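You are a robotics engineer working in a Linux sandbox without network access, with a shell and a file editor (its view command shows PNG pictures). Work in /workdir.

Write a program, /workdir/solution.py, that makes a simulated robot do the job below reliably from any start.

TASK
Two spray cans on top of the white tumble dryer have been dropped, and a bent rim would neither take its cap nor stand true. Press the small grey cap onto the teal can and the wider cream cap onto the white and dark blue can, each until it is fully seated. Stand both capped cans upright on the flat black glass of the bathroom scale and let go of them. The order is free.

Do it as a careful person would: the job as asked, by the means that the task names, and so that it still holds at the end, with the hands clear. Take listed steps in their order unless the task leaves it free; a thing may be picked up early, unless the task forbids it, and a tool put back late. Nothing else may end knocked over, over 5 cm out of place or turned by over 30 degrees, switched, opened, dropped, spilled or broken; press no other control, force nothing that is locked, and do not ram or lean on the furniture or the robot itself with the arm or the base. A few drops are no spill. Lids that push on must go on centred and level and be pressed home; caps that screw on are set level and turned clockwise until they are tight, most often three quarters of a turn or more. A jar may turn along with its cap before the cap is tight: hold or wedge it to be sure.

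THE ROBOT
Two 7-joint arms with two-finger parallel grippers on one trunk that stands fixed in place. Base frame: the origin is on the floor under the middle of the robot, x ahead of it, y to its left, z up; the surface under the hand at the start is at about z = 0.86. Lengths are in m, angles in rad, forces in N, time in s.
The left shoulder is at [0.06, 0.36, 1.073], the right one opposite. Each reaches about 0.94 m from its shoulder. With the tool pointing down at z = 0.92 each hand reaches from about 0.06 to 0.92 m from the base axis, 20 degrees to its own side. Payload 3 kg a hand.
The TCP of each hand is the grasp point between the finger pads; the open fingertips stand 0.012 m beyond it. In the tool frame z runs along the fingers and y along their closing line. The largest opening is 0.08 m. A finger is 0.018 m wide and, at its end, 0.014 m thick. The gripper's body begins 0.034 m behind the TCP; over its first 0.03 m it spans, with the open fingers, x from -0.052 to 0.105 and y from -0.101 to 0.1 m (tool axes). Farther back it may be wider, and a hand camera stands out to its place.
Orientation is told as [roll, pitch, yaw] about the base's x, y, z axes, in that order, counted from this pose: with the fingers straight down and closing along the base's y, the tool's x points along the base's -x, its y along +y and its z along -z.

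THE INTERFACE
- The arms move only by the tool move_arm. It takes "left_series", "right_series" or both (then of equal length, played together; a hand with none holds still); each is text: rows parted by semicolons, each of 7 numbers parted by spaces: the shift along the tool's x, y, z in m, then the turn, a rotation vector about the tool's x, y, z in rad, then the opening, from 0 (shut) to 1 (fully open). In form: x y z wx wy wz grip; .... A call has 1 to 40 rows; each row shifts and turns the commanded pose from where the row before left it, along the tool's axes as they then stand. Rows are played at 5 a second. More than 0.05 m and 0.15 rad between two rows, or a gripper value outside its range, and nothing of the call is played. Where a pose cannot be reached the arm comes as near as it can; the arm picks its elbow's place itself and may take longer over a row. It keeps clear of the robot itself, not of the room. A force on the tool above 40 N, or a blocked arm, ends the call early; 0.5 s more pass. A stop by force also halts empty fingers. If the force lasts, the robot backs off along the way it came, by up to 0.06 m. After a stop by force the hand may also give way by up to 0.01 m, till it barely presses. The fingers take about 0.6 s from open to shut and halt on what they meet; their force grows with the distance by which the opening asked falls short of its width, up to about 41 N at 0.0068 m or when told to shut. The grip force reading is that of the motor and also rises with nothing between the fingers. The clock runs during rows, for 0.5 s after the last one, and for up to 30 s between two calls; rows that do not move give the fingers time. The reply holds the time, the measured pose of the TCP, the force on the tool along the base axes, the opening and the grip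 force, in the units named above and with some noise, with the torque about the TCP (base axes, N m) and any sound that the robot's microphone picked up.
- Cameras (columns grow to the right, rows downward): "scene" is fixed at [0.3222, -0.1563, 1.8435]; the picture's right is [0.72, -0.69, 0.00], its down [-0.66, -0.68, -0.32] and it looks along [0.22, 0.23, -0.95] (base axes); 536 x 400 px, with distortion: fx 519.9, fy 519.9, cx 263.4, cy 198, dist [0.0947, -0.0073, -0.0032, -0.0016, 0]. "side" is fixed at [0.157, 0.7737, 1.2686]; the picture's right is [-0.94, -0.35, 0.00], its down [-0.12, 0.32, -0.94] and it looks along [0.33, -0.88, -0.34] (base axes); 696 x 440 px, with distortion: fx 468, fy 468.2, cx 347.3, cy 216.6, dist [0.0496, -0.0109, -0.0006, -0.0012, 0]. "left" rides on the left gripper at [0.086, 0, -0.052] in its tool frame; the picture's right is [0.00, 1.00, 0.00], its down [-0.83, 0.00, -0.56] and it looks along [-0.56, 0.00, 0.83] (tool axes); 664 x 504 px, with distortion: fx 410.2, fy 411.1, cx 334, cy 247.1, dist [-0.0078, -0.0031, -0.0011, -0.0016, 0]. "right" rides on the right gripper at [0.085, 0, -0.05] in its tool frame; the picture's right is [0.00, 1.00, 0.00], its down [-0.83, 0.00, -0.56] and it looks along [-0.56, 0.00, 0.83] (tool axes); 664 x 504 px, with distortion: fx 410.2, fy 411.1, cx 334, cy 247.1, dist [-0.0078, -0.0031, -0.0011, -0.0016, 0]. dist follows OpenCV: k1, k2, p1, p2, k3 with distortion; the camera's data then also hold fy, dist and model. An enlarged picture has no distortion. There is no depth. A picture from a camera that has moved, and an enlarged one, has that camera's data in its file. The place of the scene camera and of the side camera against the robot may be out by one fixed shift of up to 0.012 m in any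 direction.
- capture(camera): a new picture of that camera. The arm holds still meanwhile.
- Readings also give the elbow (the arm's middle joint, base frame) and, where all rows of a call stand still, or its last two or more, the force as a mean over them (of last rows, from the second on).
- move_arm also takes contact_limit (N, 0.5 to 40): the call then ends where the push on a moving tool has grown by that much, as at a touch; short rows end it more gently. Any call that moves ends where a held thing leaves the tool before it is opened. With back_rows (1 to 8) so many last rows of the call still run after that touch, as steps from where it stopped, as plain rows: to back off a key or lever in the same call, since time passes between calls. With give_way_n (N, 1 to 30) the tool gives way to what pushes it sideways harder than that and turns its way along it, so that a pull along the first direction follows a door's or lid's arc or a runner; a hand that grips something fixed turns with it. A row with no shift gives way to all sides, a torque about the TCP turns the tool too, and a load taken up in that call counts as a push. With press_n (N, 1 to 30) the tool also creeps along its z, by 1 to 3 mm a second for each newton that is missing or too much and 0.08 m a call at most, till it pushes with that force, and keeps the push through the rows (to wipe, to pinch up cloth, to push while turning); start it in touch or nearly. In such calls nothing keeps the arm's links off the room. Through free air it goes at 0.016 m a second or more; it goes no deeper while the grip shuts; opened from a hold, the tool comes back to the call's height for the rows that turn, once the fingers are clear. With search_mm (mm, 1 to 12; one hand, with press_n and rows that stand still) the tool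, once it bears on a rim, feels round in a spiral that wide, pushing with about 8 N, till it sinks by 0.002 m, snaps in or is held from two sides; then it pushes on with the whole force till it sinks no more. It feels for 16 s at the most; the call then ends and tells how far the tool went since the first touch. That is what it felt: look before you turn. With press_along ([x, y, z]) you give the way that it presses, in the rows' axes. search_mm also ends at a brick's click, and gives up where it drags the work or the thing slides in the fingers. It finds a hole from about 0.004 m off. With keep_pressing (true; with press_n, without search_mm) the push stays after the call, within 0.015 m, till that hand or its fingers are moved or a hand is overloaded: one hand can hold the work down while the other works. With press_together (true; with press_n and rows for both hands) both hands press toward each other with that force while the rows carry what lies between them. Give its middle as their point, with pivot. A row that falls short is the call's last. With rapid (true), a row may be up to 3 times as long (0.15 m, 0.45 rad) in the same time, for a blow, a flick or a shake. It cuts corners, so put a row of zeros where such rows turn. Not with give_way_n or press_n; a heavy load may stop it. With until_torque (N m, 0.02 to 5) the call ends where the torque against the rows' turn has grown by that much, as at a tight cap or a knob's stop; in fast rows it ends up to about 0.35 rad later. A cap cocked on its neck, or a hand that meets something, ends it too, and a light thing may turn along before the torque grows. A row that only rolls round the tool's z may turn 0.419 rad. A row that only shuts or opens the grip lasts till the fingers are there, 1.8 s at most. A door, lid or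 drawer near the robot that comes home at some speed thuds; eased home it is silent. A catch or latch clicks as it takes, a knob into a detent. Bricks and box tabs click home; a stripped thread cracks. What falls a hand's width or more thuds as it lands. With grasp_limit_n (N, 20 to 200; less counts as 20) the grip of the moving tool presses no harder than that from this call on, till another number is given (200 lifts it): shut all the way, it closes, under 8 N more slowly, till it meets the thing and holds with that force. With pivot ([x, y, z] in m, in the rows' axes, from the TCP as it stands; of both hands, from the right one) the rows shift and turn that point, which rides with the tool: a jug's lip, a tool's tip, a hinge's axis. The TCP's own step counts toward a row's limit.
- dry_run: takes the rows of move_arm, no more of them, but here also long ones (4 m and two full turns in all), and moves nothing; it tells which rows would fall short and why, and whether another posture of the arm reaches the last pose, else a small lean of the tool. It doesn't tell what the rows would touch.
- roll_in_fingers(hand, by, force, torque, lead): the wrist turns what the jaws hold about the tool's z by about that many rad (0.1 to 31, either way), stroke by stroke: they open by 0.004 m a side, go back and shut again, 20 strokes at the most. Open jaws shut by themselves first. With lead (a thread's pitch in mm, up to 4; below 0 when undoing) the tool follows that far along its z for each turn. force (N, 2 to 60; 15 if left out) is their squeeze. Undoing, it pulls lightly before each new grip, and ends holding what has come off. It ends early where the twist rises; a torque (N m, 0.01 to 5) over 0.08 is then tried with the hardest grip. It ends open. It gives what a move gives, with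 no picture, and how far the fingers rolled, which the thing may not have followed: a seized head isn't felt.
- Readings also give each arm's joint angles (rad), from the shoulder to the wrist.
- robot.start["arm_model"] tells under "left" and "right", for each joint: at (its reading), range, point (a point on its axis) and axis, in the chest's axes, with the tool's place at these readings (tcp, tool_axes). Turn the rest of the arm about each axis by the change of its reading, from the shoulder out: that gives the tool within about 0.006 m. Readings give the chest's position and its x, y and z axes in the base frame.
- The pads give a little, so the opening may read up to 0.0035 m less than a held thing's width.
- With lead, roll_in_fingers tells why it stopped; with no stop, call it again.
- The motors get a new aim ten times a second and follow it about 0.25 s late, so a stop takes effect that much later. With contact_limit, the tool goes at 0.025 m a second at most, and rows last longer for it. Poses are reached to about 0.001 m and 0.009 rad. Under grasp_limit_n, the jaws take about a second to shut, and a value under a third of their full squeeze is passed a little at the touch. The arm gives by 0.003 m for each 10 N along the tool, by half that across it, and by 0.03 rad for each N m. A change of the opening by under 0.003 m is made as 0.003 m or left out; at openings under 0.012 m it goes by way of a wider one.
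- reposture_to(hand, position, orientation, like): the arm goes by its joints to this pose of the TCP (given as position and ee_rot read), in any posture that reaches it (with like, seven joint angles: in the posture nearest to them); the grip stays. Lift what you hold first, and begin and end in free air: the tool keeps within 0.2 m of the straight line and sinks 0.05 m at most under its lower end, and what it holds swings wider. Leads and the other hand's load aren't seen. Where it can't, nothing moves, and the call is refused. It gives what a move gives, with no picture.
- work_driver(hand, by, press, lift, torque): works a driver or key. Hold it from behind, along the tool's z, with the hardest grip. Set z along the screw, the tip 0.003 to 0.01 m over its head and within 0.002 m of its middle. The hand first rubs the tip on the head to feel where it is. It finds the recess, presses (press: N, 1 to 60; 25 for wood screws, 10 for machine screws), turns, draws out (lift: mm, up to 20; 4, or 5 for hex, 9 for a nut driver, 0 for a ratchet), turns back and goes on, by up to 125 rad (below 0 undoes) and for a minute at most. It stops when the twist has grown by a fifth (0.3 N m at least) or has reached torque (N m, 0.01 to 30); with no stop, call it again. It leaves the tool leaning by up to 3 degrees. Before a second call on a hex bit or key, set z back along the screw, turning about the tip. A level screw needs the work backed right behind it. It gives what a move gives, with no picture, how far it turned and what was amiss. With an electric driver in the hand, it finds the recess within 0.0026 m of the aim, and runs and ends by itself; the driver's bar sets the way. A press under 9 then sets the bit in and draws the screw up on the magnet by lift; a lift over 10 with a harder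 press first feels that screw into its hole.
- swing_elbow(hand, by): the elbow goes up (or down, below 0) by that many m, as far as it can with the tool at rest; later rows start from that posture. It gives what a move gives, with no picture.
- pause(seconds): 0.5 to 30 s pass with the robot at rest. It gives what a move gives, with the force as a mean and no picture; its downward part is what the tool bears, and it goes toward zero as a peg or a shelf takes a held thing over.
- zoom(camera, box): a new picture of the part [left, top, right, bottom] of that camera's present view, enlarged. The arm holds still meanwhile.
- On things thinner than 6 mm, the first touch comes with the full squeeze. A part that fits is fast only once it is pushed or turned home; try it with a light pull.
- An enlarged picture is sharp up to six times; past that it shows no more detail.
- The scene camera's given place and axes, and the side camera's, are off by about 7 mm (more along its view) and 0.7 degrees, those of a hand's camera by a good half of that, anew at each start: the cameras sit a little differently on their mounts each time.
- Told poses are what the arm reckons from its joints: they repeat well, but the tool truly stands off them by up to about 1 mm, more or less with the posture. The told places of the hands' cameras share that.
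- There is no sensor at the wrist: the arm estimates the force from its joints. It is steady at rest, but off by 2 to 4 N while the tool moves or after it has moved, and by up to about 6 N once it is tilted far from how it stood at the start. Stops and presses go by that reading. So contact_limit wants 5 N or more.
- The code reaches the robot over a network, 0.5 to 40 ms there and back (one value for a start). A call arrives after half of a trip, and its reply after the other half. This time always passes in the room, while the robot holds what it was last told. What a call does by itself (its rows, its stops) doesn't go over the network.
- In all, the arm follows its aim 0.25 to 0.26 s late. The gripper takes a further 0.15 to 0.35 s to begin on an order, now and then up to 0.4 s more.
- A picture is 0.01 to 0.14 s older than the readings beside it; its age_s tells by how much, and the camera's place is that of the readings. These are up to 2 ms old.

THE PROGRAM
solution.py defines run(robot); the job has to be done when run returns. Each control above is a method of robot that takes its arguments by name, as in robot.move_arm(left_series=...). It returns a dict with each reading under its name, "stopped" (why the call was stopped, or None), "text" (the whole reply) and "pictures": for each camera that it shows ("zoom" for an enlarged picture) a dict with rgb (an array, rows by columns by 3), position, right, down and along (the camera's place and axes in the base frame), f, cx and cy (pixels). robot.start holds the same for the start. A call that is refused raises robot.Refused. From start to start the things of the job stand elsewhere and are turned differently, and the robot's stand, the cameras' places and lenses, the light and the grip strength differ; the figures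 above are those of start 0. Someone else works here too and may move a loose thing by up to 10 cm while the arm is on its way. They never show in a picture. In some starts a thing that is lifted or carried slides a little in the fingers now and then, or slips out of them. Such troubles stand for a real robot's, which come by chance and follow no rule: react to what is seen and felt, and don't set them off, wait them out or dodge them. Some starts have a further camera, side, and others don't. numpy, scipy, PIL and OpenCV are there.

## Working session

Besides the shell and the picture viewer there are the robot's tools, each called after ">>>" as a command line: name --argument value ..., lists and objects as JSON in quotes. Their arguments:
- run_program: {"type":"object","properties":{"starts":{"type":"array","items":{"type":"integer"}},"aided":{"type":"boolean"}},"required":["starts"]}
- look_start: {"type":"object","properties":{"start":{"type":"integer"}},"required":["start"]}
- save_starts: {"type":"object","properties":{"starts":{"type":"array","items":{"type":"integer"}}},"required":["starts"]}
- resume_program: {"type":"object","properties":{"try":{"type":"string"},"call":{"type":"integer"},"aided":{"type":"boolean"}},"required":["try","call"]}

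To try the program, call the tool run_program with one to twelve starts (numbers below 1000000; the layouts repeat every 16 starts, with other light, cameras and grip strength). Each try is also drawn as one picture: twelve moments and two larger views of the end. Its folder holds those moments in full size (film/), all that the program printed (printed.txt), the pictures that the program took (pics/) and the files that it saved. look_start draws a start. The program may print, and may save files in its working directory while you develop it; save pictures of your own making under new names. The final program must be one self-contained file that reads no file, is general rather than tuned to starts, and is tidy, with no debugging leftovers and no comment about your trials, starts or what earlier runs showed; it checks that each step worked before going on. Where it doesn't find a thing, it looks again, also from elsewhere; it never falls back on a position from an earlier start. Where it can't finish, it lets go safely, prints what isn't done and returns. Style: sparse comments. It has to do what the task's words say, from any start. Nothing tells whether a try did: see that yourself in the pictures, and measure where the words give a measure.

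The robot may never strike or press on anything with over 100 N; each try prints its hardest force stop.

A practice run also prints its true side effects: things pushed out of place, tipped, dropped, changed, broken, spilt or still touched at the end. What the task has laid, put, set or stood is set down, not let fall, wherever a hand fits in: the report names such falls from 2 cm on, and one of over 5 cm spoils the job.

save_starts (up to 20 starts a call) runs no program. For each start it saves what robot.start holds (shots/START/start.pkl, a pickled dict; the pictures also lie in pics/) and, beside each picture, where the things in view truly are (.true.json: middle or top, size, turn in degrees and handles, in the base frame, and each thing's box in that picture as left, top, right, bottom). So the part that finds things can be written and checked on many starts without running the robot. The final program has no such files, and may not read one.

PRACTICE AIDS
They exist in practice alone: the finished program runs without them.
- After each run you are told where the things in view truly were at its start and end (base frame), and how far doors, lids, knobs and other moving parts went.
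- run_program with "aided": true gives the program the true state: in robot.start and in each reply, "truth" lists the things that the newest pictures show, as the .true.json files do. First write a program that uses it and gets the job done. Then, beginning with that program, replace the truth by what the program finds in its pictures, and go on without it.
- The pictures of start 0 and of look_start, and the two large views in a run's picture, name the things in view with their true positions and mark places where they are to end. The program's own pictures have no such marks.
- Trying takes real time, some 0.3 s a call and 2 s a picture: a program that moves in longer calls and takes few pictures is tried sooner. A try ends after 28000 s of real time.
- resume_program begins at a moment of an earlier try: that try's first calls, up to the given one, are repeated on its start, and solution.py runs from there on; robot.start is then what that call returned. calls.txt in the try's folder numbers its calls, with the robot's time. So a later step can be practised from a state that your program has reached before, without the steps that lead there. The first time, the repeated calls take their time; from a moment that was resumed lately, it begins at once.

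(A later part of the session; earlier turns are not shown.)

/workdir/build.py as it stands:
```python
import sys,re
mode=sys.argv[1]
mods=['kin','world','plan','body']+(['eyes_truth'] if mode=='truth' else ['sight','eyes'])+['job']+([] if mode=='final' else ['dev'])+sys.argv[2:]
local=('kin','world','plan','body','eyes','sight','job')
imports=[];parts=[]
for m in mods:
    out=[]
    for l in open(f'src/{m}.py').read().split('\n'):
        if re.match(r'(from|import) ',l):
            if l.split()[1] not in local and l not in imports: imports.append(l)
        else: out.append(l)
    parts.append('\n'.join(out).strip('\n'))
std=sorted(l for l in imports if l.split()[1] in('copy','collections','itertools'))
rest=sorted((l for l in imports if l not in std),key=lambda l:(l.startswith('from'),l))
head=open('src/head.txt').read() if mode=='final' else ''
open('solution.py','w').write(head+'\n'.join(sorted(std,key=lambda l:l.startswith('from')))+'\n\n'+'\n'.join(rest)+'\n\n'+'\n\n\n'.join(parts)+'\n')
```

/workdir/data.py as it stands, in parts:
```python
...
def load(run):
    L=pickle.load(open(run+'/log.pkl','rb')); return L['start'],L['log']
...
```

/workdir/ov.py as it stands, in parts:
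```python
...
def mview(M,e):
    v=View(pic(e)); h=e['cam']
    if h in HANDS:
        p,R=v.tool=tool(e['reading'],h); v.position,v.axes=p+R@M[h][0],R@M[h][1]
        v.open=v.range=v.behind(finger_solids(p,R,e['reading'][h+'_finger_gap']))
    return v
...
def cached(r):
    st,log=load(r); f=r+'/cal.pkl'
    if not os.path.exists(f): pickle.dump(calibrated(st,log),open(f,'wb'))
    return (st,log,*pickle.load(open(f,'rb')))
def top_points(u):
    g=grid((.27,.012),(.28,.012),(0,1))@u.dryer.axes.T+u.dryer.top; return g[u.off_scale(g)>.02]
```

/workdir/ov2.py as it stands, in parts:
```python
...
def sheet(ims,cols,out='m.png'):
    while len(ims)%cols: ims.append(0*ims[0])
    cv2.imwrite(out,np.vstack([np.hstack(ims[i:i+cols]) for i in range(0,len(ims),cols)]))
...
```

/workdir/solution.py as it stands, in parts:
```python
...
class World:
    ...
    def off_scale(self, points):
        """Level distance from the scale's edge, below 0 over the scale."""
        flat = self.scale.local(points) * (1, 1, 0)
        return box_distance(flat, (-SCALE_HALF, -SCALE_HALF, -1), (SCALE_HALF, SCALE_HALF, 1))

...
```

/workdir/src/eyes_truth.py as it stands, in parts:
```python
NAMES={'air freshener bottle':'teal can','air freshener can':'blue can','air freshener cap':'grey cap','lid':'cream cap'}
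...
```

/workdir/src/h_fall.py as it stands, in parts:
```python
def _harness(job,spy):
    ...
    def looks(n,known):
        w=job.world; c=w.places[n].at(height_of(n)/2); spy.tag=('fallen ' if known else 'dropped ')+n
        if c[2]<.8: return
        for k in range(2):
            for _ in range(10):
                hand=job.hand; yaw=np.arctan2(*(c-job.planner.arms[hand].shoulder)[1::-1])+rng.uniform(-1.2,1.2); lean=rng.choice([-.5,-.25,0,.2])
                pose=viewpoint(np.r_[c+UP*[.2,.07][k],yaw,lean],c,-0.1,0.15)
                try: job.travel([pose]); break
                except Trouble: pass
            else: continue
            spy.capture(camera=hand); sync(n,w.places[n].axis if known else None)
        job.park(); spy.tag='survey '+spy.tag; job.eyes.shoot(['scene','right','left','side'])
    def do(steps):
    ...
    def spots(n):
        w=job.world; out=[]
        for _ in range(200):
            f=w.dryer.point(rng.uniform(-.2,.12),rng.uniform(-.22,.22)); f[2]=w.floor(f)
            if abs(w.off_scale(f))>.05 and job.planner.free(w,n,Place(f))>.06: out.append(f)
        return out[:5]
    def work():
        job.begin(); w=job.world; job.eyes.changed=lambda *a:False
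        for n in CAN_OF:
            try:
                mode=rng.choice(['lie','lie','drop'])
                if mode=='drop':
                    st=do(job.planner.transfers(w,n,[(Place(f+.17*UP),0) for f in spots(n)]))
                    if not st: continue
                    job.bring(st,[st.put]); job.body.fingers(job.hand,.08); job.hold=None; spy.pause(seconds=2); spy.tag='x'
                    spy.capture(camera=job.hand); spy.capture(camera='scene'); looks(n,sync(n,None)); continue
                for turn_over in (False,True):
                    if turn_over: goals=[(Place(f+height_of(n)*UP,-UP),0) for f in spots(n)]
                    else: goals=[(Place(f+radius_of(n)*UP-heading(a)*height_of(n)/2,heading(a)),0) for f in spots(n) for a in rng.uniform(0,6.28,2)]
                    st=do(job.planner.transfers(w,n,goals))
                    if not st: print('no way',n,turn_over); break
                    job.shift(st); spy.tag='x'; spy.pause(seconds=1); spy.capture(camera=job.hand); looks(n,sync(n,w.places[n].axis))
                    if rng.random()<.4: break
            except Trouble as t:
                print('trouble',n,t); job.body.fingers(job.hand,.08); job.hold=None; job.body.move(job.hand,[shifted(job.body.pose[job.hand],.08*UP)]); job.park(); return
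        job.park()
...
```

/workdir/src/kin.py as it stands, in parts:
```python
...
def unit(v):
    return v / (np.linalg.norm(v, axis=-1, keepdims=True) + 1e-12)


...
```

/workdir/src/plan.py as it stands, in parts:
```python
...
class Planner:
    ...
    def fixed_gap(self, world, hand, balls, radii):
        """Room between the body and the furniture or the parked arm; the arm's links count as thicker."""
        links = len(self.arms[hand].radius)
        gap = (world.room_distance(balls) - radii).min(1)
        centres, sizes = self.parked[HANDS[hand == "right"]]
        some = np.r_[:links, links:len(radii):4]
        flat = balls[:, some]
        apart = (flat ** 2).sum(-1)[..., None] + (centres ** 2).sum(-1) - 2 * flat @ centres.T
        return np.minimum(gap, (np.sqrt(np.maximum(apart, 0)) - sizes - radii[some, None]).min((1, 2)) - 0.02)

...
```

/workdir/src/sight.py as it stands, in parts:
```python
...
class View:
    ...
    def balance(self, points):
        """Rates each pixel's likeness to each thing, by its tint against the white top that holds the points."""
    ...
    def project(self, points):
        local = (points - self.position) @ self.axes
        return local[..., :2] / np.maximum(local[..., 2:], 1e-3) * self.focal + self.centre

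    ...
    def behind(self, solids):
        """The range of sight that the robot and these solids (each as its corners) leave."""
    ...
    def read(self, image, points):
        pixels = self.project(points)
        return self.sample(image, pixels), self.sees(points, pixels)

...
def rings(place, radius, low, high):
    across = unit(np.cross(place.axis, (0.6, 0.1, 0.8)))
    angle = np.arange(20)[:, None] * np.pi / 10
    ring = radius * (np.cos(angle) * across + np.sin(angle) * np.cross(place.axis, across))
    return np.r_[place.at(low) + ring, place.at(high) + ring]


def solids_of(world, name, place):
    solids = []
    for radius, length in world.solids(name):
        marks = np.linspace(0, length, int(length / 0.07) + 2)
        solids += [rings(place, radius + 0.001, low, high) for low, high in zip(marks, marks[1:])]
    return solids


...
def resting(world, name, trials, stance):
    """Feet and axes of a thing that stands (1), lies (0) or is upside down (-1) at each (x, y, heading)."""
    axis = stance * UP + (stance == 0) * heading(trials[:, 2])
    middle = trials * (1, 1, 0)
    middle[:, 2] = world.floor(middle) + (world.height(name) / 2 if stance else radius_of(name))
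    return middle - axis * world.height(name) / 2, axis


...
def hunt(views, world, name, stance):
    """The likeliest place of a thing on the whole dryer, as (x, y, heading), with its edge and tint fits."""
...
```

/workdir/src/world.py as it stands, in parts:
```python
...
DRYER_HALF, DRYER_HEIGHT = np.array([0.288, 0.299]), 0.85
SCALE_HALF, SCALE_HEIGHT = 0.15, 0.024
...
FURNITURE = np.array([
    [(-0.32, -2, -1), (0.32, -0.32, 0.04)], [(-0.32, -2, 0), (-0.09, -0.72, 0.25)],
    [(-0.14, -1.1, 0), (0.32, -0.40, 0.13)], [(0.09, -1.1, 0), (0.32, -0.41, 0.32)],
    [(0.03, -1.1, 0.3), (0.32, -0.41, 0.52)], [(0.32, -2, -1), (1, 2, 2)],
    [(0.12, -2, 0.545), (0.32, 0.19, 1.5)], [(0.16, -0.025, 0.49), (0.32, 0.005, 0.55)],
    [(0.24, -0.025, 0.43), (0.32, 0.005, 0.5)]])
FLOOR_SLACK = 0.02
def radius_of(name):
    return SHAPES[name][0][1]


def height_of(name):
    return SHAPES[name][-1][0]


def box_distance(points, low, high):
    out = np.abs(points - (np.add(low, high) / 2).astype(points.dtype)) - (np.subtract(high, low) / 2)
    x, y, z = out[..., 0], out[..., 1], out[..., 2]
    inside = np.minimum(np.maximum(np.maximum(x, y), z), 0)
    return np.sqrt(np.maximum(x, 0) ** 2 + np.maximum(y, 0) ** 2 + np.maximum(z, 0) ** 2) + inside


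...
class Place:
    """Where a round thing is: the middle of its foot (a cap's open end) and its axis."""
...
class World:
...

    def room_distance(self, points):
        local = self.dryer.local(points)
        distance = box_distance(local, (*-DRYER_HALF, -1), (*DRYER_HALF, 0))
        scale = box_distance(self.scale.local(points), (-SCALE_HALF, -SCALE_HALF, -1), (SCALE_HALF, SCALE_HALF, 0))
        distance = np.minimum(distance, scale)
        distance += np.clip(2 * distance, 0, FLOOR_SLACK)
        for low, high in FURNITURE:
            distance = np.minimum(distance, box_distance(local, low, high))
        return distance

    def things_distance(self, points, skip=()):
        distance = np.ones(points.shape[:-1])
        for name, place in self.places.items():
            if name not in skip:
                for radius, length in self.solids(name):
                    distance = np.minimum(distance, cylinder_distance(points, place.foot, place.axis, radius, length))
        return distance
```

```bash
cd /workdir && cat > ev3.py <<'E'
from ov2 import *
import time
np.set_printoptions(precision=0,suppress=True,linewidth=200)
INV={v:k for k,v in NAMES.items()}
for r in RUNS+RUNS2:
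    st,log,M,u=cached(r); V=[mview(M,e) for e in log[1:3]]; t=time.process_time(); o=[]
    for v in V: v.balance(top_points(u))
    for n in ('teal can','blue can','cream cap','grey cap'):
        for v in V: v.range=v.behind([s for m,pl in u.places.items() for s in solids_of(u,m,pl)])
        b,q,c=hunt(V,u,n,1); P=Place(resting(u,n,b[None],1)[0][0])
        for v in V: v.range=np.where(v.behind(solids_of(u,n,P))<v.open,np.float32(0),v.range)
        _,q2,c2=hunt(V,u,n,1); _,q3,c3=hunt(V,u,n,0)
        u.places[n]=P
        o.append('%s %.2f %.2f (%.2f %.2f) L(%.2f %.2f)|'%(n[0],q,c,q2,c2,q3,c3))
    print(r[-3:],*o,'%.1fs'%(time.process_time()-t),flush=True)
E
OMP_NUM_THREADS=1 python3 ev3.py
```

```text
100 t 0.28 0.87 (0.08 0.00) L(0.14 0.00)| b 0.33 0.64 (0.06 0.08) L(0.12 0.13)| c 0.30 0.76 (0.20 0.00) L(0.22 0.01)| g 0.39 1.00 (0.16 0.20) L(0.30 0.39)| 3.2s
101 t 0.30 0.96 (0.04 0.00) L(0.07 0.03)| b 0.25 0.38 (0.09 0.01) L(0.08 0.09)| c 0.34 0.99 (0.20 0.00) L(0.17 0.19)| g 0.37 0.93 (0.10 0.65) L(0.03 0.73)| 2.6s
102 t 0.26 0.90 (0.04 0.00) L(0.16 0.00)| b 0.23 0.41 (0.06 0.07) L(0.09 0.05)| c 0.33 0.95 (0.15 0.21) L(0.12 0.10)| g 0.38 0.87 (0.06 0.49) L(0.24 0.39)| 2.7s
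103 t 0.25 0.86 (0.08 0.00) L(0.15 0.01)| b 0.23 0.59 (0.05 0.01) L(0.09 0.07)| c 0.31 0.99 (0.19 0.01) L(0.21 0.24)| g 0.36 0.99 (0.09 0.50) L(0.23 0.44)| 2.9s
t96 t 0.30 0.95 (0.04 0.14) L(0.09 0.06)| b 0.26 0.48 (0.06 0.06) L(0.13 0.10)| c 0.30 1.00 (0.19 0.00) L(0.15 0.12)| g 0.36 0.99 (0.08 0.59) L(0.32 0.46)| 3.3s
t97 t 0.29 0.93 (0.05 0.00) L(0.15 0.00)| b 0.29 0.48 (0.06 0.06) L(0.12 0.10)| c 0.33 0.94 (0.14 0.20) L(0.26 0.00)| g 0.36 1.00 (0.10 0.36) L(0.32 0.34)| 3.0s
t98 t 0.23 0.88 (0.15 0.00) L(0.07 0.00)| b 0.24 0.46 (0.04 0.06) L(0.11 0.09)| c 0.33 0.92 (0.18 0.00) L(0.18 0.11)| g 0.37 0.90 (0.15 0.27) L(0.32 0.37)| 2.5s
t99 t 0.23 0.97 (0.04 0.00) L(0.09 0.00)| b 0.21 0.36 (0.03 0.04) L(0.07 0.11)| c 0.32 0.99 (0.16 0.02) L(0.26 0.00)| g 0.32 0.90 (0.11 0.67) L(0.08 0.00)| 2.4s
104 t 0.30 0.89 (0.05 0.01) L(0.10 0.03)| b 0.24 0.51 (0.11 0.01) L(0.09 0.04)| c 0.33 0.86 (0.14 0.00) L(0.16 0.00)| g 0.38 0.87 (0.09 0.40) L(0.15 0.04)| 2.4s
105 t 0.26 0.92 (0.09 0.00) L(0.10 0.00)| b 0.30 0.60 (0.06 0.08) L(0.12 0.10)| c 0.22 0.60 (0.16 0.13) L(0.17 0.28)| g 0.37 1.00 (0.12 0.52) L(0.34 0.44)| 2.6s
106 t 0.29 0.94 (0.08 0.00) L(0.16 0.00)| b 0.25 0.39 (0.05 0.09) L(0.11 0.14)| c 0.31 0.79 (0.15 0.19) L(0.15 0.23)| g 0.34 0.52 (0.16 0.50) L(0.20 0.50)| 2.8s
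107 t 0.26 0.89 (0.04 0.00) L(0.10 0.00)| b 0.20 0.27 (0.06 0.01) L(0.06 0.03)| c 0.32 1.00 (0.16 0.06) L(0.20 0.12)| g 0.34 0.96 (0.08 0.68) L(0.08 0.84)| 2.7s
108 t 0.28 0.92 (0.08 0.00) L(0.10 0.00)| b 0.28 0.49 (0.06 0.01) L(0.08 0.08)| c 0.28 0.92 (0.14 0.20) L(0.16 0.13)| g 0.32 0.95 (0.05 0.45) L(0.29 0.36)| 2.9s
109 t 0.32 0.92 (0.03 0.00) L(0.15 0.00)| b 0.30 0.69 (0.07 0.10) L(0.10 0.11)| c 0.38 0.97 (0.15 0.24) L(0.21 0.02)| g 0.37 0.87 (0.09 0.52) L(0.14 0.58)| 3.1s
110 t 0.29 0.88 (0.01 0.14) L(0.18 0.00)| b 0.27 0.57 (0.04 0.06) L(0.13 0.03)| c 0.36 0.87 (0.18 0.14) L(0.20 0.16)| g 0.27 0.87 (0.07 0.67) L(0.24 0.34)| 3.2s
111 t 0.27 0.90 (0.08 0.00) L(0.08 0.00)| b 0.21 0.46 (0.05 0.05) L(0.09 0.08)| c 0.34 1.00 (0.15 0.00) L(0.18 0.00)| g 0.36 0.95 (0.08 0.60) L(0.14 0.00)| 3.4s
120 t 0.30 0.88 (0.04 0.00) L(0.10 0.00)| b 0.26 0.54 (0.09 0.00) L(0.11 0.06)| c 0.33 0.85 (0.08 0.00) L(0.15 0.00)| g 0.32 0.85 (0.08 0.45) L(0.15 0.07)| 2.7s
121 t 0.25 0.89 (0.07 0.00) L(0.14 0.00)| b 0.27 0.52 (0.06 0.08) L(0.13 0.08)| c 0.19 0.74 (0.16 0.03) L(0.17 0.23)| g 0.36 0.99 (0.11 0.46) L(0.34 0.55)| 2.7s
122 t 0.29 0.97 (0.06 0.00) L(0.14 0.00)| b 0.26 0.36 (0.06 0.01) L(0.11 0.13)| c 0.37 0.98 (0.15 0.11) L(0.20 0.17)| g 0.36 0.99 (0.09 0.58) L(0.13 0.71)| 3.0s
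```

```bash
cd /workdir && ls runs/012_start123/film runs/004_start16/film | head -40; cat runs/012_start123/calls.txt | tail -5 | cut -c1-200
```

```text
runs/004_start16/film:
00_0s.png
01_5s.png
02_11s.png
03_16s.png
04_22s.png
05_28s.png
06_35s.png
07_41s.png
08_47s.png
09_53s.png
10_61s.png
11_65s.png

runs/012_start123/film:
00_0s.png
01_8s.png
02_8s.png
03_8s.png
04_15s.png
05_15s.png
06_21s.png
07_21s.png
08_27s.png
09_36s.png
10_36s.png
11_36s.png
12 24.3 s move_arm
13 27.4 s move_arm
14 29.2 s move_arm
15 30.7 s move_arm
16 36.2 s move_arm
```

View /workdir/runs/012_start123/film.png

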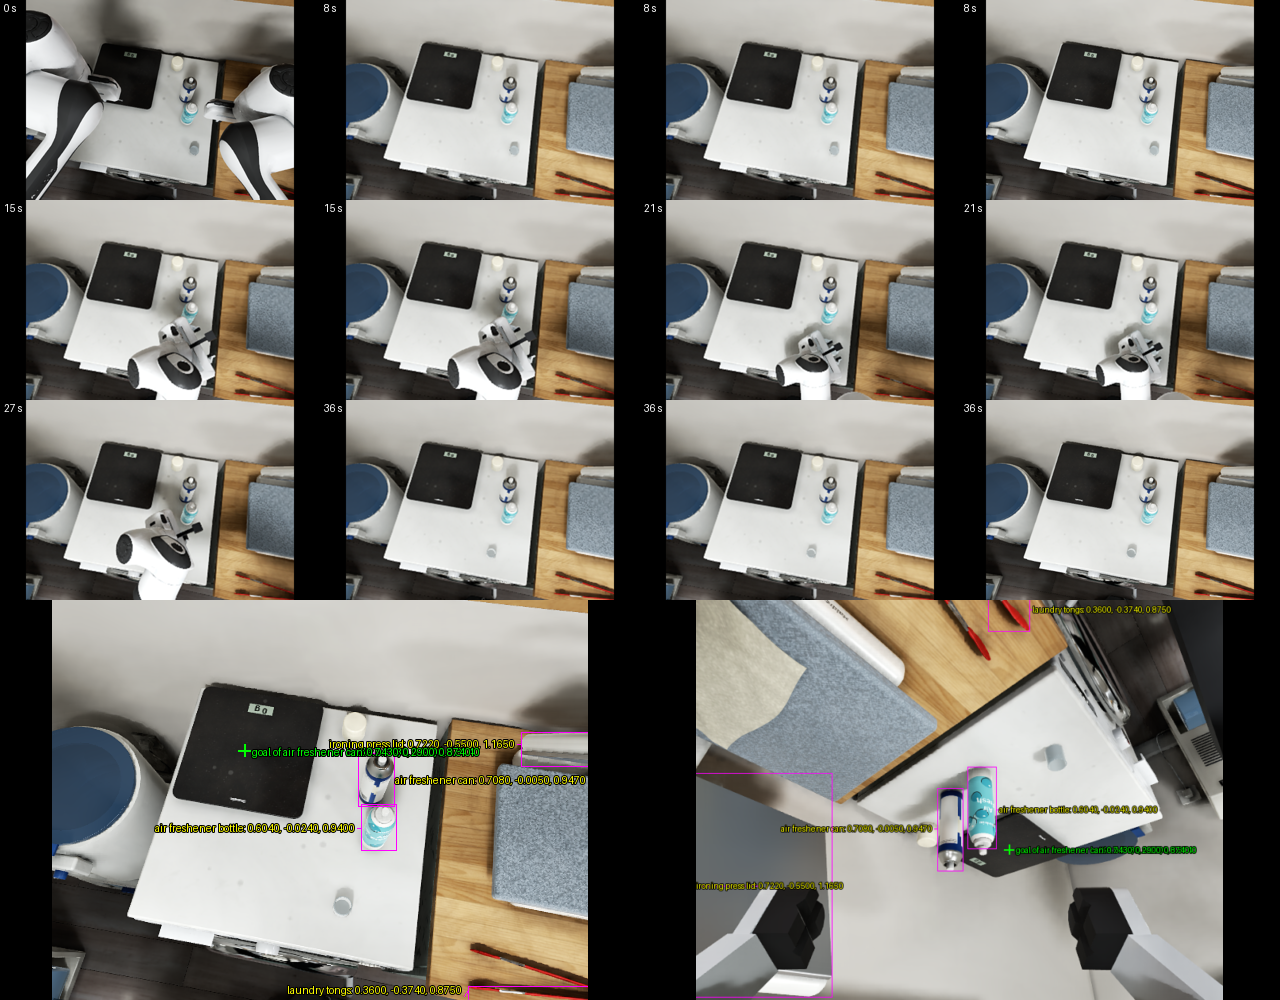

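```bash
cd /workdir && python3 - <<'E'
s=open('src/h_fall.py').read()
s=s.replace("mode=rng.choice(['lie','lie','drop'])","mode='lie'").replace("                    if rng.random()<.4: break\n","")
s=s.replace("for k in range(2):\n            for _ in range(10):","for k in range(3):\n            for _ in range(20):").replace("[.2,.07][k]","[.2,.08,.08][k]")
s=s.replace("if abs(w.off_scale(f))>.05 and","if (w.off_scale(f)>.05 or (w.off_scale(f)<-.05 and rng.random()<.15)) and").replace("return out[:5]","return out[:8]")
s=s.replace("['scene','right','left','side']","['right','left']")
open('src/h_fall.py','w').write(s)
E
python3 build.py truth h_fall && python3 -c "import ast;ast.parse(open('solution.py').read())"
```

```text
(no output)
```

>>> run_program --starts '[128,129,131,133,135,140]' --aided true

```text
start 128: the program ran to its end; ended at 31 s after 13 calls; force stops 0; side effects: none; picture: runs/013_start128/film.png
truly, at the start (base frame, m): air freshener bottle middle [0.508, -0.017, 0.94], turned 97.0 degrees; bathroom scale pan top [0.526, 0.24, 0.874], turned 90.0 degrees; air freshener can middle [0.761, -0.134, 0.947], turned -110.0 degrees; air freshener nozzle middle [0.508, -0.017, 1.041], slid to -0.0 (shut 0.0, open 0.004); hand wash bottle middle [0.758, -0.073, 1.495], turned -82.0 degrees; white vinegar bottle middle [0.761, 0.03, 1.526], turned -96.0 degrees; air freshener cap middle [0.42, -0.12, 0.87], turned 90.0 degrees; bathroom scale middle [0.544, 0.24, 0.862], turned 90.0 degrees; ironing press lid middle [0.672, -0.6, 1.165], turned to 61.7 degrees (shut 0.0, open 62.0); lid middle [0.644, 0.01, 0.876], turned 90.0 degrees
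truly, at the end (base frame, m): air freshener bottle middle [0.508, -0.017, 0.94], turned 97.0 degrees; bathroom scale pan top [0.526, 0.24, 0.874], turned 90.0 degrees; air freshener can middle [0.761, -0.134, 0.947], turned -110.0 degrees; ironing press lid middle [0.672, -0.6, 1.165], turned to 61.7 degrees (shut 0.0, open 62.0); laundry tongs middle [0.31, -0.424, 0.875], turned 90.0 degrees
truly, parts that move: air freshener nozzle slides from 0 (shut) to 4 (open) mm: -0 at the start, -0 to -0 on the way, -0 at the end; ironing press lid turns from 0 (shut) to 62 (open) degrees: 61.7 at the start, 61.7 to 61.7 on the way, 61.7 at the end; tumble dryer start button slides from 0 (shut) to 2 (open) mm: -0 at the start, -0 to -0 on the way, -0 at the end; tumble dryer power button slides from 0 (shut) to 2 (open) mm: -0 at the start, -0 to -0 on the way, -0 at the end; tumble dryer program dial turns from 0 (shut) to 315 (open) degrees: -0 at the start, -0 to -0 on the way, -0 at the end; tumble dryer water tank slides from 0 (shut) to 200 (open) mm: 0 at the start, 0 to 0 on the way, 0 at the end
trouble grey cap touched something on the way down to the grey cap

start 129: the program ran to its end; ended at 99 s after 38 calls; force stops 0; side effects: none; picture: runs/013_start129/film.png
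truly, at the start (base frame, m): air freshener bottle middle [0.588, -0.058, 0.94], turned 83.0 degrees; bathroom scale pan top [0.587, 0.24, 0.874], turned 90.0 degrees; air freshener can middle [0.681, -0.111, 0.947], turned 58.0 degrees; air freshener nozzle middle [0.588, -0.058, 1.041], slid to -0.0 (shut 0.0, open 0.004); air freshener cap middle [0.52, -0.12, 0.87], turned 90.0 degrees; bathroom scale middle [0.605, 0.24, 0.862], turned 90.0 degrees; ironing press lid middle [0.772, -0.6, 1.165], turned to 61.7 degrees (shut 0.0, open 62.0); laundry tongs middle [0.41, -0.424, 0.875], turned 90.0 degrees
truly, at the end (base frame, m): air freshener bottle middle [0.588, -0.058, 0.94], turned 83.0 degrees; bathroom scale pan top [0.587, 0.24, 0.874], turned 90.0 degrees; air freshener can middle [0.681, -0.111, 0.947], turned 58.0 degrees; laundry tongs middle [0.41, -0.424, 0.875], turned 90.0 degrees
truly, parts that move: air freshener nozzle slides from 0 (shut) to 4 (open) mm: -0 at the start, -0 to -0 on the way, -0 at the end; ironing press lid turns from 0 (shut) to 62 (open) degrees: 61.7 at the start, 61.7 to 61.7 on the way, 61.7 at the end; tumble dryer start button slides from 0 (shut) to 2 (open) mm: -0 at the start, -0 to -0 on the way, -0 at the end; tumble dryer power button slides from 0 (shut) to 2 (open) mm: -0 at the start, -0 to -0 on the way, -0 at the end; tumble dryer program dial turns from 0 (shut) to 315 (open) degrees: -0 at the start, -0 to -0 on the way, -0 at the end; tumble dryer water tank slides from 0 (shut) to 200 (open) mm: 0 at the start, 0 to 0 on the way, 0 at the end
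trouble grey cap stopped in row 26 (right hand): the held thing left the tool; the commanded pose is now the measured one

start 131: the program ran to its end; ended at 32 s after 13 calls; force stops 0; side effects: none; picture: runs/013_start131/film.png
truly, at the start (base frame, m): air freshener bottle middle [0.524, 0.022, 0.94], turned -79.0 degrees; bathroom scale pan top [0.741, 0.24, 0.874], turned 90.0 degrees; air freshener can middle [0.769, -0.12, 0.947], turned 18.0 degrees; air freshener nozzle middle [0.524, 0.022, 1.041], slid to -0.0 (shut 0.0, open 0.004); soap flakes jar middle [0.805, -0.281, 1.47], turned -85.0 degrees; wash booster bottle middle [0.812, -0.179, 1.516], turned -88.0 degrees; hand wash bottle middle [0.808, -0.073, 1.495], turned -82.0 degrees; ironing press lid middle [0.722, -0.6, 1.165], turned to 61.7 degrees (shut 0.0, open 62.0); bathroom scale middle [0.759, 0.24, 0.862], turned 90.0 degrees; softener bottle middle [0.805, 0.221, 1.526], turned -98.0 degrees; softener bottle middle [0.807, 0.129, 1.526], turned -96.0 degrees; air freshener cap middle [0.47, -0.12, 0.87], turned 90.0 degrees; white vinegar bottle middle [0.811, 0.03, 1.526], turned -96.0 degrees
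truly, at the end (base frame, m): air freshener bottle middle [0.524, 0.022, 0.94], turned -79.0 degrees; bathroom scale pan top [0.741, 0.24, 0.874], turned 90.0 degrees; air freshener can middle [0.769, -0.12, 0.947], turned 18.0 degrees; laundry tongs middle [0.36, -0.424, 0.875], turned 90.0 degrees
truly, parts that move: air freshener nozzle slides from 0 (shut) to 4 (open) mm: -0 at the start, -0 to -0 on the way, -0 at the end; ironing press lid turns from 0 (shut) to 62 (open) degrees: 61.7 at the start, 61.7 to 61.7 on the way, 61.7 at the end; tumble dryer start button slides from 0 (shut) to 2 (open) mm: -0 at the start, -0 to -0 on the way, -0 at the end; tumble dryer power button slides from 0 (shut) to 2 (open) mm: -0 at the start, -0 to -0 on the way, -0 at the end; tumble dryer program dial turns from 0 (shut) to 315 (open) degrees: -0 at the start, -0 to -0 on the way, -0 at the end; tumble dryer water tank slides from 0 (shut) to 200 (open) mm: 0 at the start, 0 to 0 on the way, 0 at the end
trouble grey cap touched something on the way down to the grey cap

start 133: the program ran to its end; ended at 109 s after 49 calls; force stops 0; side effects: none; picture: runs/013_start133/film.png
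truly, at the start (base frame, m): air freshener bottle middle [0.489, 0.133, 0.94], turned 104.0 degrees; bathroom scale pan top [0.758, 0.24, 0.874], turned 90.0 degrees; air freshener can middle [0.761, -0.141, 0.947], turned 77.0 degrees; air freshener nozzle middle [0.489, 0.133, 1.041], slid to -0.0 (shut 0.0, open 0.004); softener bottle middle [0.805, 0.221, 1.526], turned -98.0 degrees; bathroom scale middle [0.776, 0.24, 0.862], turned 90.0 degrees; air freshener cap middle [0.47, -0.12, 0.87], turned 90.0 degrees; softener bottle middle [0.807, 0.129, 1.526], turned -96.0 degrees; white vinegar bottle middle [0.811, 0.03, 1.526], turned -96.0 degrees
truly, at the end (base frame, m): air freshener bottle middle [0.489, 0.133, 0.94], turned 104.0 degrees; bathroom scale pan top [0.758, 0.24, 0.874], turned 90.0 degrees; air freshener can middle [0.761, -0.141, 0.947], turned 77.0 degrees; laundry tongs middle [0.36, -0.424, 0.875], turned 90.0 degrees
truly, parts that move: air freshener nozzle slides from 0 (shut) to 4 (open) mm: -0 at the start, -0 to -0 on the way, -0 at the end; tumble dryer start button slides from 0 (shut) to 2 (open) mm: -0 at the start, -0 to -0 on the way, -0 at the end; tumble dryer power button slides from 0 (shut) to 2 (open) mm: -0 at the start, -0 to -0 on the way, -0 at the end; tumble dryer program dial turns from 0 (shut) to 315 (open) degrees: -0 at the start, -0 to -0 on the way, -0 at the end; tumble dryer water tank slides from 0 (shut) to 200 (open) mm: 0 at the start, 0 to 0 on the way, 0 at the end
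no way grey cap True
no way cream cap True

start 135: the program ran to its end; ended at 86 s after 35 calls; force stops 0; side effects: none; picture: runs/013_start135/film.png
truly, at the start (base frame, m): air freshener bottle middle [0.561, 0.068, 0.94], turned 16.0 degrees; bathroom scale pan top [0.658, 0.29, 0.874], turned 90.0 degrees; air freshener can middle [0.587, -0.043, 0.947], turned -166.0 degrees; air freshener nozzle middle [0.561, 0.068, 1.041], slid to -0.0 (shut 0.0, open 0.004); hand wash bottle middle [0.808, -0.023, 1.495], turned -82.0 degrees; bathroom scale middle [0.676, 0.29, 0.862], turned 90.0 degrees; ironing press lid middle [0.722, -0.55, 1.165], turned to 61.7 degrees (shut 0.0, open 62.0); air freshener cap middle [0.47, -0.07, 0.87], turned 90.0 degrees
truly, at the end (base frame, m): air freshener bottle middle [0.561, 0.068, 0.94], turned 16.0 degrees; bathroom scale pan top [0.658, 0.29, 0.874], turned 90.0 degrees; air freshener can middle [0.587, -0.043, 0.947], turned -166.0 degrees; laundry tongs middle [0.36, -0.374, 0.875], turned 90.0 degrees; ironing press lid middle [0.722, -0.55, 1.165], turned to 61.7 degrees (shut 0.0, open 62.0)
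truly, parts that move: air freshener nozzle slides from 0 (shut) to 4 (open) mm: -0 at the start, -0 to -0 on the way, -0 at the end; ironing press lid turns from 0 (shut) to 62 (open) degrees: 61.7 at the start, 61.7 to 61.7 on the way, 61.7 at the end; tumble dryer start button slides from 0 (shut) to 2 (open) mm: -0 at the start, -0 to -0 on the way, -0 at the end; tumble dryer power button slides from 0 (shut) to 2 (open) mm: -0 at the start, -0 to -0 on the way, -0 at the end; tumble dryer program dial turns from 0 (shut) to 315 (open) degrees: -0 at the start, -0 to -0 on the way, -0 at the end; tumble dryer water tank slides from 0 (shut) to 200 (open) mm: 0 at the start, 0 to 0 on the way, 0 at the end
trouble grey cap touched something on the way down to the grey cap

start 140: the program ran to its end; ended at 36 s after 16 calls; force stops 0; side effects: none; picture: runs/013_start140/film.png
truly, at the start (base frame, m): air freshener bottle middle [0.392, -0.041, 0.94], turned 159.0 degrees; bathroom scale pan top [0.612, 0.176, 0.874], turned 90.0 degrees; air freshener can middle [0.5, -0.049, 0.947], turned 148.0 degrees; air freshener nozzle middle [0.392, -0.041, 1.041], slid to -0.0 (shut 0.0, open 0.004); bathroom scale middle [0.63, 0.176, 0.862], turned 90.0 degrees; ironing press lid middle [0.722, -0.6, 1.165], turned to 61.7 degrees (shut 0.0, open 62.0); softener bottle middle [0.805, 0.221, 1.526], turned -98.0 degrees; softener bottle middle [0.807, 0.13, 1.526], turned -96.0 degrees; air freshener cap middle [0.47, -0.12, 0.87], turned 90.0 degrees; lid middle [0.73, -0.054, 0.876], turned 90.0 degrees; white vinegar bottle middle [0.811, 0.03, 1.526], turned -96.0 degrees; linen napkin middle [0.646, -0.596, 0.971], its own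 corners [[0.761, -0.724, 0.971], [0.77, -0.491, 0.972], [0.548, -0.476, 0.971], [0.538, -0.711, 0.972]], 100% lying open
truly, at the end (base frame, m): air freshener bottle middle [0.392, -0.041, 0.94], turned 159.0 degrees; bathroom scale pan top [0.612, 0.176, 0.874], turned 90.0 degrees; air freshener can middle [0.5, -0.049, 0.947], turned 148.0 degrees; laundry tongs middle [0.361, -0.424, 0.875], turned 90.0 degrees; air freshener nozzle middle [0.392, -0.041, 1.041], slid to -0.0 (shut 0.0, open 0.004)
truly, parts that move: air freshener nozzle slides from 0 (shut) to 4 (open) mm: -0 at the start, -0 to -0 on the way, -0 at the end; ironing press lid turns from 0 (shut) to 62 (open) degrees: 61.7 at the start, 61.7 to 61.7 on the way, 61.7 at the end; tumble dryer power button slides from 0 (shut) to 2 (open) mm: -0 at the start, -0 to -0 on the way, -0 at the end; tumble dryer start button slides from 0 (shut) to 2 (open) mm: -0 at the start, -0 to -0 on the way, -0 at the end; tumble dryer program dial turns from 0 (shut) to 315 (open) degrees: -0 at the start, -0 to -0 on the way, -0 at the end
no way grey cap False
trouble cream cap stopped in row 19 (right hand): the held thing left the tool; the commanded pose is now the measured one
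```

```bash
cd /workdir && for s in 128 131 135; do echo "== $s"; grep -v '^[0-9]' runs/013_start$s/trace.txt | cut -c1-150; grep -B3 -A1 'take/feel.*stopped' runs/013_start$s/trace.txt | cut -c1-300; done; for s in 129 140; do echo == $s;  grep -v '^[0-9]' runs/013_start$s/trace.txt | cut -c1-150; grep -B4 'left the' runs/013_start$s/trace.txt | cut -c1-250; done
```

```text
== 128
STEP grey cap right -65 [ 0.42 -0.12  0.87  2.43 -1.13] [0.59 0.3  0.89 0.08 0.44]
cpu 2 s
7 take/travel/move r 15.4 [0.4198, -0.1205, 1.0848] [-0.01, 1.14, 2.42] F [2.1, 0.7, -1.0] g 0.0799 0.1 q [0.7, -0.3, 0.3, 2.5, -1.1, 1.3, -0.9] 
8 take/travel/move r 17.5 [0.397, -0.1006, 0.9345] [0.0, 1.14, 2.44] F [2.9, -0.5, 0.3] g 0.0799 0.2 q [0.7, 0.1, 0.4, 2.5, -1.2, 1.3, -0.5] 
9 do/take/move r 19.2 [0.42, -0.1206, 0.9105] [0.01, 1.14, 2.44] F [3.0, 0.6, -0.8] g 0.0621 0.1 q [0.6, 0.2, 0.3, 2.5, -1.3, 1.3, -0.5] 
10 do/take/feel r 21.8 [0.4195, -0.1204, 0.8773] [0.01, 1.13, 2.44] F [1.8, -1.2, 1.1] g 0.0621 0.0 q [0.7, 0.3, 0.3, 2.5, -1.3, 1.3, -0.4] ['stopped in row 10 (right hand): the force on the tool changed by as much as was asked; the']
11 _run_code/<module>/fingers r 22.9 [0.4195, -0.1203, 0.8773] [0.01, 1.13, 2.44] F [2.2, -1.0, 0.2] g 0.0799 0.0 q [0.7, 0.3, 0.3, 2.5, -1.3, 1.3, -0.4] 
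== 131
STEP grey cap right -65 [ 0.47 -0.12  0.87  2.63 -1.13] [0.52 0.31 0.87 1.11 0.44]
cpu 1 s
7 take/travel/move r 15.7 [0.4696, -0.1188, 1.085] [0.0, 1.13, 2.64] F [3.4, -2.0, 0.4] g 0.0801 0.0 q [0.7, -0.3, 0.2, 2.5, -1.3, 1.1, -1.0] 
8 take/travel/move r 17.9 [0.4437, -0.1045, 0.9347] [-0.01, 1.14, 2.62] F [3.9, -3.0, 0.4] g 0.0801 0.1 q [0.7, 0.1, 0.2, 2.6, -1.5, 1.1, -0.6] 
9 do/take/move r 19.7 [0.4697, -0.1195, 0.9104] [-0.0, 1.13, 2.62] F [2.1, -0.4, -0.5] g 0.0619 0.0 q [0.6, 0.2, 0.2, 2.5, -1.6, 1.1, -0.5] 
10 do/take/feel r 22.2 [0.4698, -0.12, 0.8778] [-0.0, 1.13, 2.63] F [4.6, -1.3, 2.0] g 0.0619 0.1 q [0.7, 0.2, 0.2, 2.5, -1.6, 1.1, -0.4] ['stopped in row 10 (right hand): the force on the tool changed by as much as was asked; the']
11 _run_code/<module>/fingers r 23.4 [0.4697, -0.12, 0.8778] [-0.0, 1.13, 2.62] F [4.2, -2.0, 1.9] g 0.0801 0.1 q [0.7, 0.2, 0.2, 2.5, -1.6, 1.1, -0.4] 
== 135
STEP grey cap right -55 [ 0.47 -0.07  0.87  2.46 -0.96] [0.45 0.32 0.87 0.48 0.61]
grey cap [0.447, 0.328, 0.869] -63.0 90 [-0.89 -0.46  0.  ]
grey cap [0.447, 0.328, 0.869] -63.0 90 [-0.89 -0.46  0.  ]
grey cap [0.447, 0.328, 0.869] -63.0 90 [-0.89 -0.46  0.  ]
grey cap [0.447, 0.328, 0.869] -63.0 90 [-0.89 -0.46  0.  ]
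STEP grey cap left -140 [ 0.45  0.33  0.87  0.48 -0.87] [ 0.58  0.26  0.9  -0.21  0.7 ]
cpu 4 s
29 take/travel/move l 71.3 [0.4517, 0.3299, 1.0847] [0.0, 0.88, 0.48] F [-0.5, -0.6, 0.9] g 0.08 0.0 q [0.0, 0.0, -0.1, 2.0, 0.3, 1.9, 0.4] 
30 take/travel/move l 73.4 [0.4776, 0.3439, 0.929] [0.0, 0.87, 0.48] F [0.0, -1.8, 2.1] g 0.08 0.0 q [0.0, 0.3, -0.1, 2.1, 0.3, 1.6, 0.2] 
31 do/take/move l 75.1 [0.4511, 0.33, 0.905] [0.0, 0.87, 0.48] F [-1.5, -3.5, 0.8] g 0.062 0.1 q [0.0, 0.3, -0.1, 2.2, 0.3, 1.5, 0.2] 
32 do/take/feel l 77.4 [0.451, 0.3299, 0.8781] [-0.0, 0.87, 0.48] F [-1.1, -1.0, 2.1] g 0.062 0.1 q [0.0, 0.3, -0.1, 2.2, 0.3, 1.5, 0.2] ['stopped in row 9 (left hand): the force on the tool changed by as much as was asked; the c']
33 _run_code/<module>/fingers l 78.6 [0.451, 0.3298, 0.8782] [-0.0, 0.87, 0.47] F [-1.8, -0.7, 2.5] g 0.08 0.2 q [0.0, 0.3, -0.1, 2.2, 0.3, 1.5, 0.2] 
== 129
STEP grey cap left -55 [ 0.52 -0.12  0.87 -3.69 -0.96] [ 0.69  0.19  0.89 -3.36  0.61]
grey cap [0.678, 0.183, 0.893] 78.0 90 [ 0.98 -0.21  0.  ]
grey cap [0.678, 0.183, 0.893] 78.0 90 [ 0.98 -0.21  0.  ]
grey cap [0.678, 0.183, 0.893] 78.0 90 [ 0.98 -0.21  0.  ]
grey cap [0.678, 0.183, 0.893] 78.0 90 [ 0.98 -0.21  0.  ]
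STEP grey cap right -140 [ 0.67  0.18  0.89  2.92 -0.87] [0.57 0.16 0.9  1.07 0.7 ]
cpu 4 s
31 do/take/move r 80.5 [0.6745, 0.1836, 0.9284] [0.0, 0.87, 2.92] F [-2.3, -2.3, 4.8] g 0.0621 0.0 q [0.9, 0.9, -0.1, 1.2, -1.0, 0.8, -1.4] 
32 do/take/feel r 83.0 [0.6748, 0.1834, 0.8927] [0.0, 0.87, 2.93] F [0.6, -1.8, 3.7] g 0.0621 0.0 q [0.9, 1.0, -0.1, 1.2, -1.0, 0.8, -1.4] 
33 do/take/fingers r 84.8 [0.6748, 0.1833, 0.8932] [0.0, 0.87, 2.93] F [0.1, -1.7, 3.4] g 0.0342 29.3 q [0.9, 1.0, -0.1, 1.2, -1.0, 0.8, -1.4] 
34 shift/move r 86.6 [0.6741, 0.1827, 0.912] [0.0, 0.87, 2.93] F [0.2, -0.7, 1.9] g 0.0342 28.8 q [0.9, 0.9, -0.1, 1.2, -1.0, 0.8, -1.4] 
35 shift/bring/move r 92.4 [0.5376, 0.0351, 1.1036] [0.0, -0.01, 1.88] F [1.2, -1.4, 1.5] g 0.0 20.6 q [0.6, 0.2, 0.1, 1.7, -0.0, 1.2, -1.2] ['heard: thud', 'stopped in row 26 (right hand): the held thing left the tool; the commanded pose is now th']
== 140
STEP cream cap right 35 [ 0.73 -0.05  0.89  2.27  0.61] [ 0.62  0.16  0.9  -0.95 -0.96]
cpu 3 s
9 do/take/move r 18.9 [0.7297, -0.0535, 0.922] [-0.0, -0.61, 2.27] F [-0.7, 2.1, 2.3] g 0.0799 0.1 q [0.4, 1.0, -0.2, 1.0, 0.7, 1.5, -2.2] 
10 do/take/feel r 21.4 [0.7301, -0.0543, 0.8854] [-0.0, -0.61, 2.27] F [-1.1, 1.0, 3.1] g 0.0799 0.1 q [0.4, 1.0, -0.2, 1.0, 0.7, 1.5, -2.2] 
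11 do/take/fingers r 23.1 [0.7301, -0.0543, 0.8859] [-0.0, -0.61, 2.27] F [-1.0, 1.5, 2.9] g 0.0518 30.2 q [0.4, 1.0, -0.2, 1.0, 0.7, 1.5, -2.2] 
12 shift/move r 24.8 [0.7298, -0.0544, 0.905] [-0.0, -0.61, 2.27] F [-1.9, 1.3, -2.0] g 0.0518 30.7 q [0.4, 1.0, -0.2, 1.0, 0.7, 1.5, -2.2] 
13 shift/bring/move r 29.3 [0.5805, -0.0988, 1.0952] [0.0, -0.29, 1.44] F [0.7, 1.1, 0.0] g 0.0 7.3 q [0.8, 0.0, -0.4, 2.0, 0.3, 1.0, -1.2] ['heard: thud', 'stopped in row 19 (right hand): the held thing left the tool; the commanded pose is now th']
```

```bash
cd /workdir && python3 - <<'E'
s=open('src/world.py').read()
old=s[s.index('    def room_distance('):s.index('    def things_distance(')]
s=s.replace(old,'''    def room_gap(self, points, radii):
        """Room between balls and the furniture; the known tops below may be passed more closely."""
        local = self.dryer.local(points)
        gap = box_distance(local, (*-DRYER_HALF, -1), (*DRYER_HALF, 0))
        scale = box_distance(self.scale.local(points), (-SCALE_HALF, -SCALE_HALF, -1), (SCALE_HALF, SCALE_HALF, 0))
        gap = np.minimum(gap, scale) - radii
        gap += np.clip(2 * gap, 0, FLOOR_SLACK)
        for low, high in FURNITURE:
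            gap = np.minimum(gap, box_distance(local, low, high) - radii)
        return gap

''')
open('src/world.py','w').write(s)
s=open('src/plan.py').read()
s=s.replace("gap = (world.room_distance(balls) - radii).min(1)","gap = world.room_gap(balls, radii).min(1)")
open('src/plan.py','w').write(s)
E
cat lay.py; cat > v1.py <<'E'
from ov2 import *
INV={v:k for k,v in NAMES.items()}
ims=[]
for r in RUNS2+sorted(glob.glob('runs/013_*')):
    st,log=load(r)
    if not any(e['tag'].startswith('fallen') for e in log): continue
    st,log,M,u=cached(r)
    for e in log:
        if e['tag'].startswith(('fallen',)):
            n=e['tag'][7:]; v=mview(M,e); f,a=e['places'][n]; P=rings(Place(f,a),radius_of(n),0,height_of(n))
            px=v.project(P); c=(px.min(0)+px.max(0))/2; k=300/(np.ptp(px,axis=0).max()*1.25)
            A=np.array([[k,0,150-k*c[0]],[0,k,150-k*c[1]]]); im=cv2.warpAffine(v.rgb[...,::-1].astype(np.uint8),A,(300,300),flags=cv2.INTER_CUBIC)
            cv2.putText(im,f"{r[-3:]} {e['n']} {a[2]:.0f} open:{-a@unit(v.position-f):.2f}",(3,14),0,.45,(0,0,255),1); ims.append(im)
print(len(ims)); sheet(ims,6)
E
OMP_NUM_THREADS=1 python3 v1.py
```

```text
import sys,json,glob,pickle; sys.path.insert(0,'src')
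from plan import *
NAMES={'air freshener bottle':'teal can','air freshener can':'blue can','air freshener cap':'grey cap','lid':'cream cap'}
DXY={0:(0,0),1:(.1,0),2:(.05,0),3:(.05,0),4:(.1,0),5:(.05,0),6:(.05,0),7:(.05,.05),8:(.05,0),9:(0,0),10:(0,.05),11:(.05,.05),12:(.05,0),13:(.1,0),14:(.05,.05),15:(0,.05)}
def mk(dxy,scale,pos):
    w=World(); w.dryer=Slab([0.59+dxy[0],0.11+dxy[1],0.85],0); w.scale=Slab([*scale,0.874],0)
    for n,p in pos.items(): w.places[n]=Place([*p,0.85])
    return w
def layout(s):
    th={}
    for f in glob.glob(f'shots/{s%16}/pics/*.true.json'):
        for t in json.load(open(f))['things']: th[t['name']]=t
    sc=np.array(th['bathroom scale pan']['top'][:2])+(0.018,0)
    pos={NAMES[n]:t['centre'][:2] for n,t in th.items() if n in NAMES}
    pos.setdefault('cream cap',sc+(0.1,-0.23))
    return mk(DXY[s%16],sc,pos)
def synth(seed):
    r=np.random.default_rng(seed); dxy=np.array([r.choice([0,.05,.1],p=[.3,.5,.2]),r.choice([0,.05],p=[.7,.3])])
    while True:
        sc=np.array([r.uniform(.46,.73),r.choice([.24,r.uniform(.17,.29)])])+dxy
        pos={'grey cap':np.array([.42,-.12])+dxy,'cream cap':sc+(0.1,-0.23),'teal can':np.array([r.uniform(.34,.58),r.uniform(-.14,.14)])+dxy,'blue can':np.array([r.uniform(.45,.81),r.uniform(-.145,.05)])+dxy}
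        if r.random()<0.4:
            n=r.choice(list(pos)); a=r.uniform(0,6.28); pos[n]=pos[n]+r.uniform(.04,.1)*np.array([np.cos(a),np.sin(a)])
        w=mk(dxy,sc,pos); P=np.array([p.foot for p in w.places.values()])
        D=np.linalg.norm(P[:,None]-P,axis=2)+np.eye(4)
        if D.min()>0.075 and w.off_scale(P).min()>0.03 and (np.abs(w.dryer.local(P)[:,:2])<DRYER_HALF-0.03).all() and P[:,0].max()<0.89: return w
def simulate(pl,w):
    out=[]
    for it in range(8):
        if all(w.finished(c) for c in CAP_OF): return True,out
        st=pl.next_step(w,pl.posture,pl.hub)
        if st is None: return False,out
        out.append('%s%s %s %d y%.1f>%.1f c%.1f'%(st.name[:1]+st.name[-3:],'^' if seats(w,st) else '>' if w.off_scale(st.goal.foot)<0 else '~',st.hand[0],round(np.degrees(st.grip)),st.pick[3],st.put[3],st.cost))
        w=w.after_capping(CAN_OF[st.name]) if seats(w,st) else w.after(st.name,st.goal)
    return False,out
if __name__=='__main__':
    import time
    st=pickle.load(open('shots/0/start.pkl','rb'))
    for s in map(int,sys.argv[1:]):
        t=time.time(); pl=Planner(st); ok,out=simulate(pl,layout(s) if s<16 else synth(s))
        print(s,'OK' if ok else 'FAIL','%.0fs'%(time.time()-t),' | '.join(out),flush=True)
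24
```

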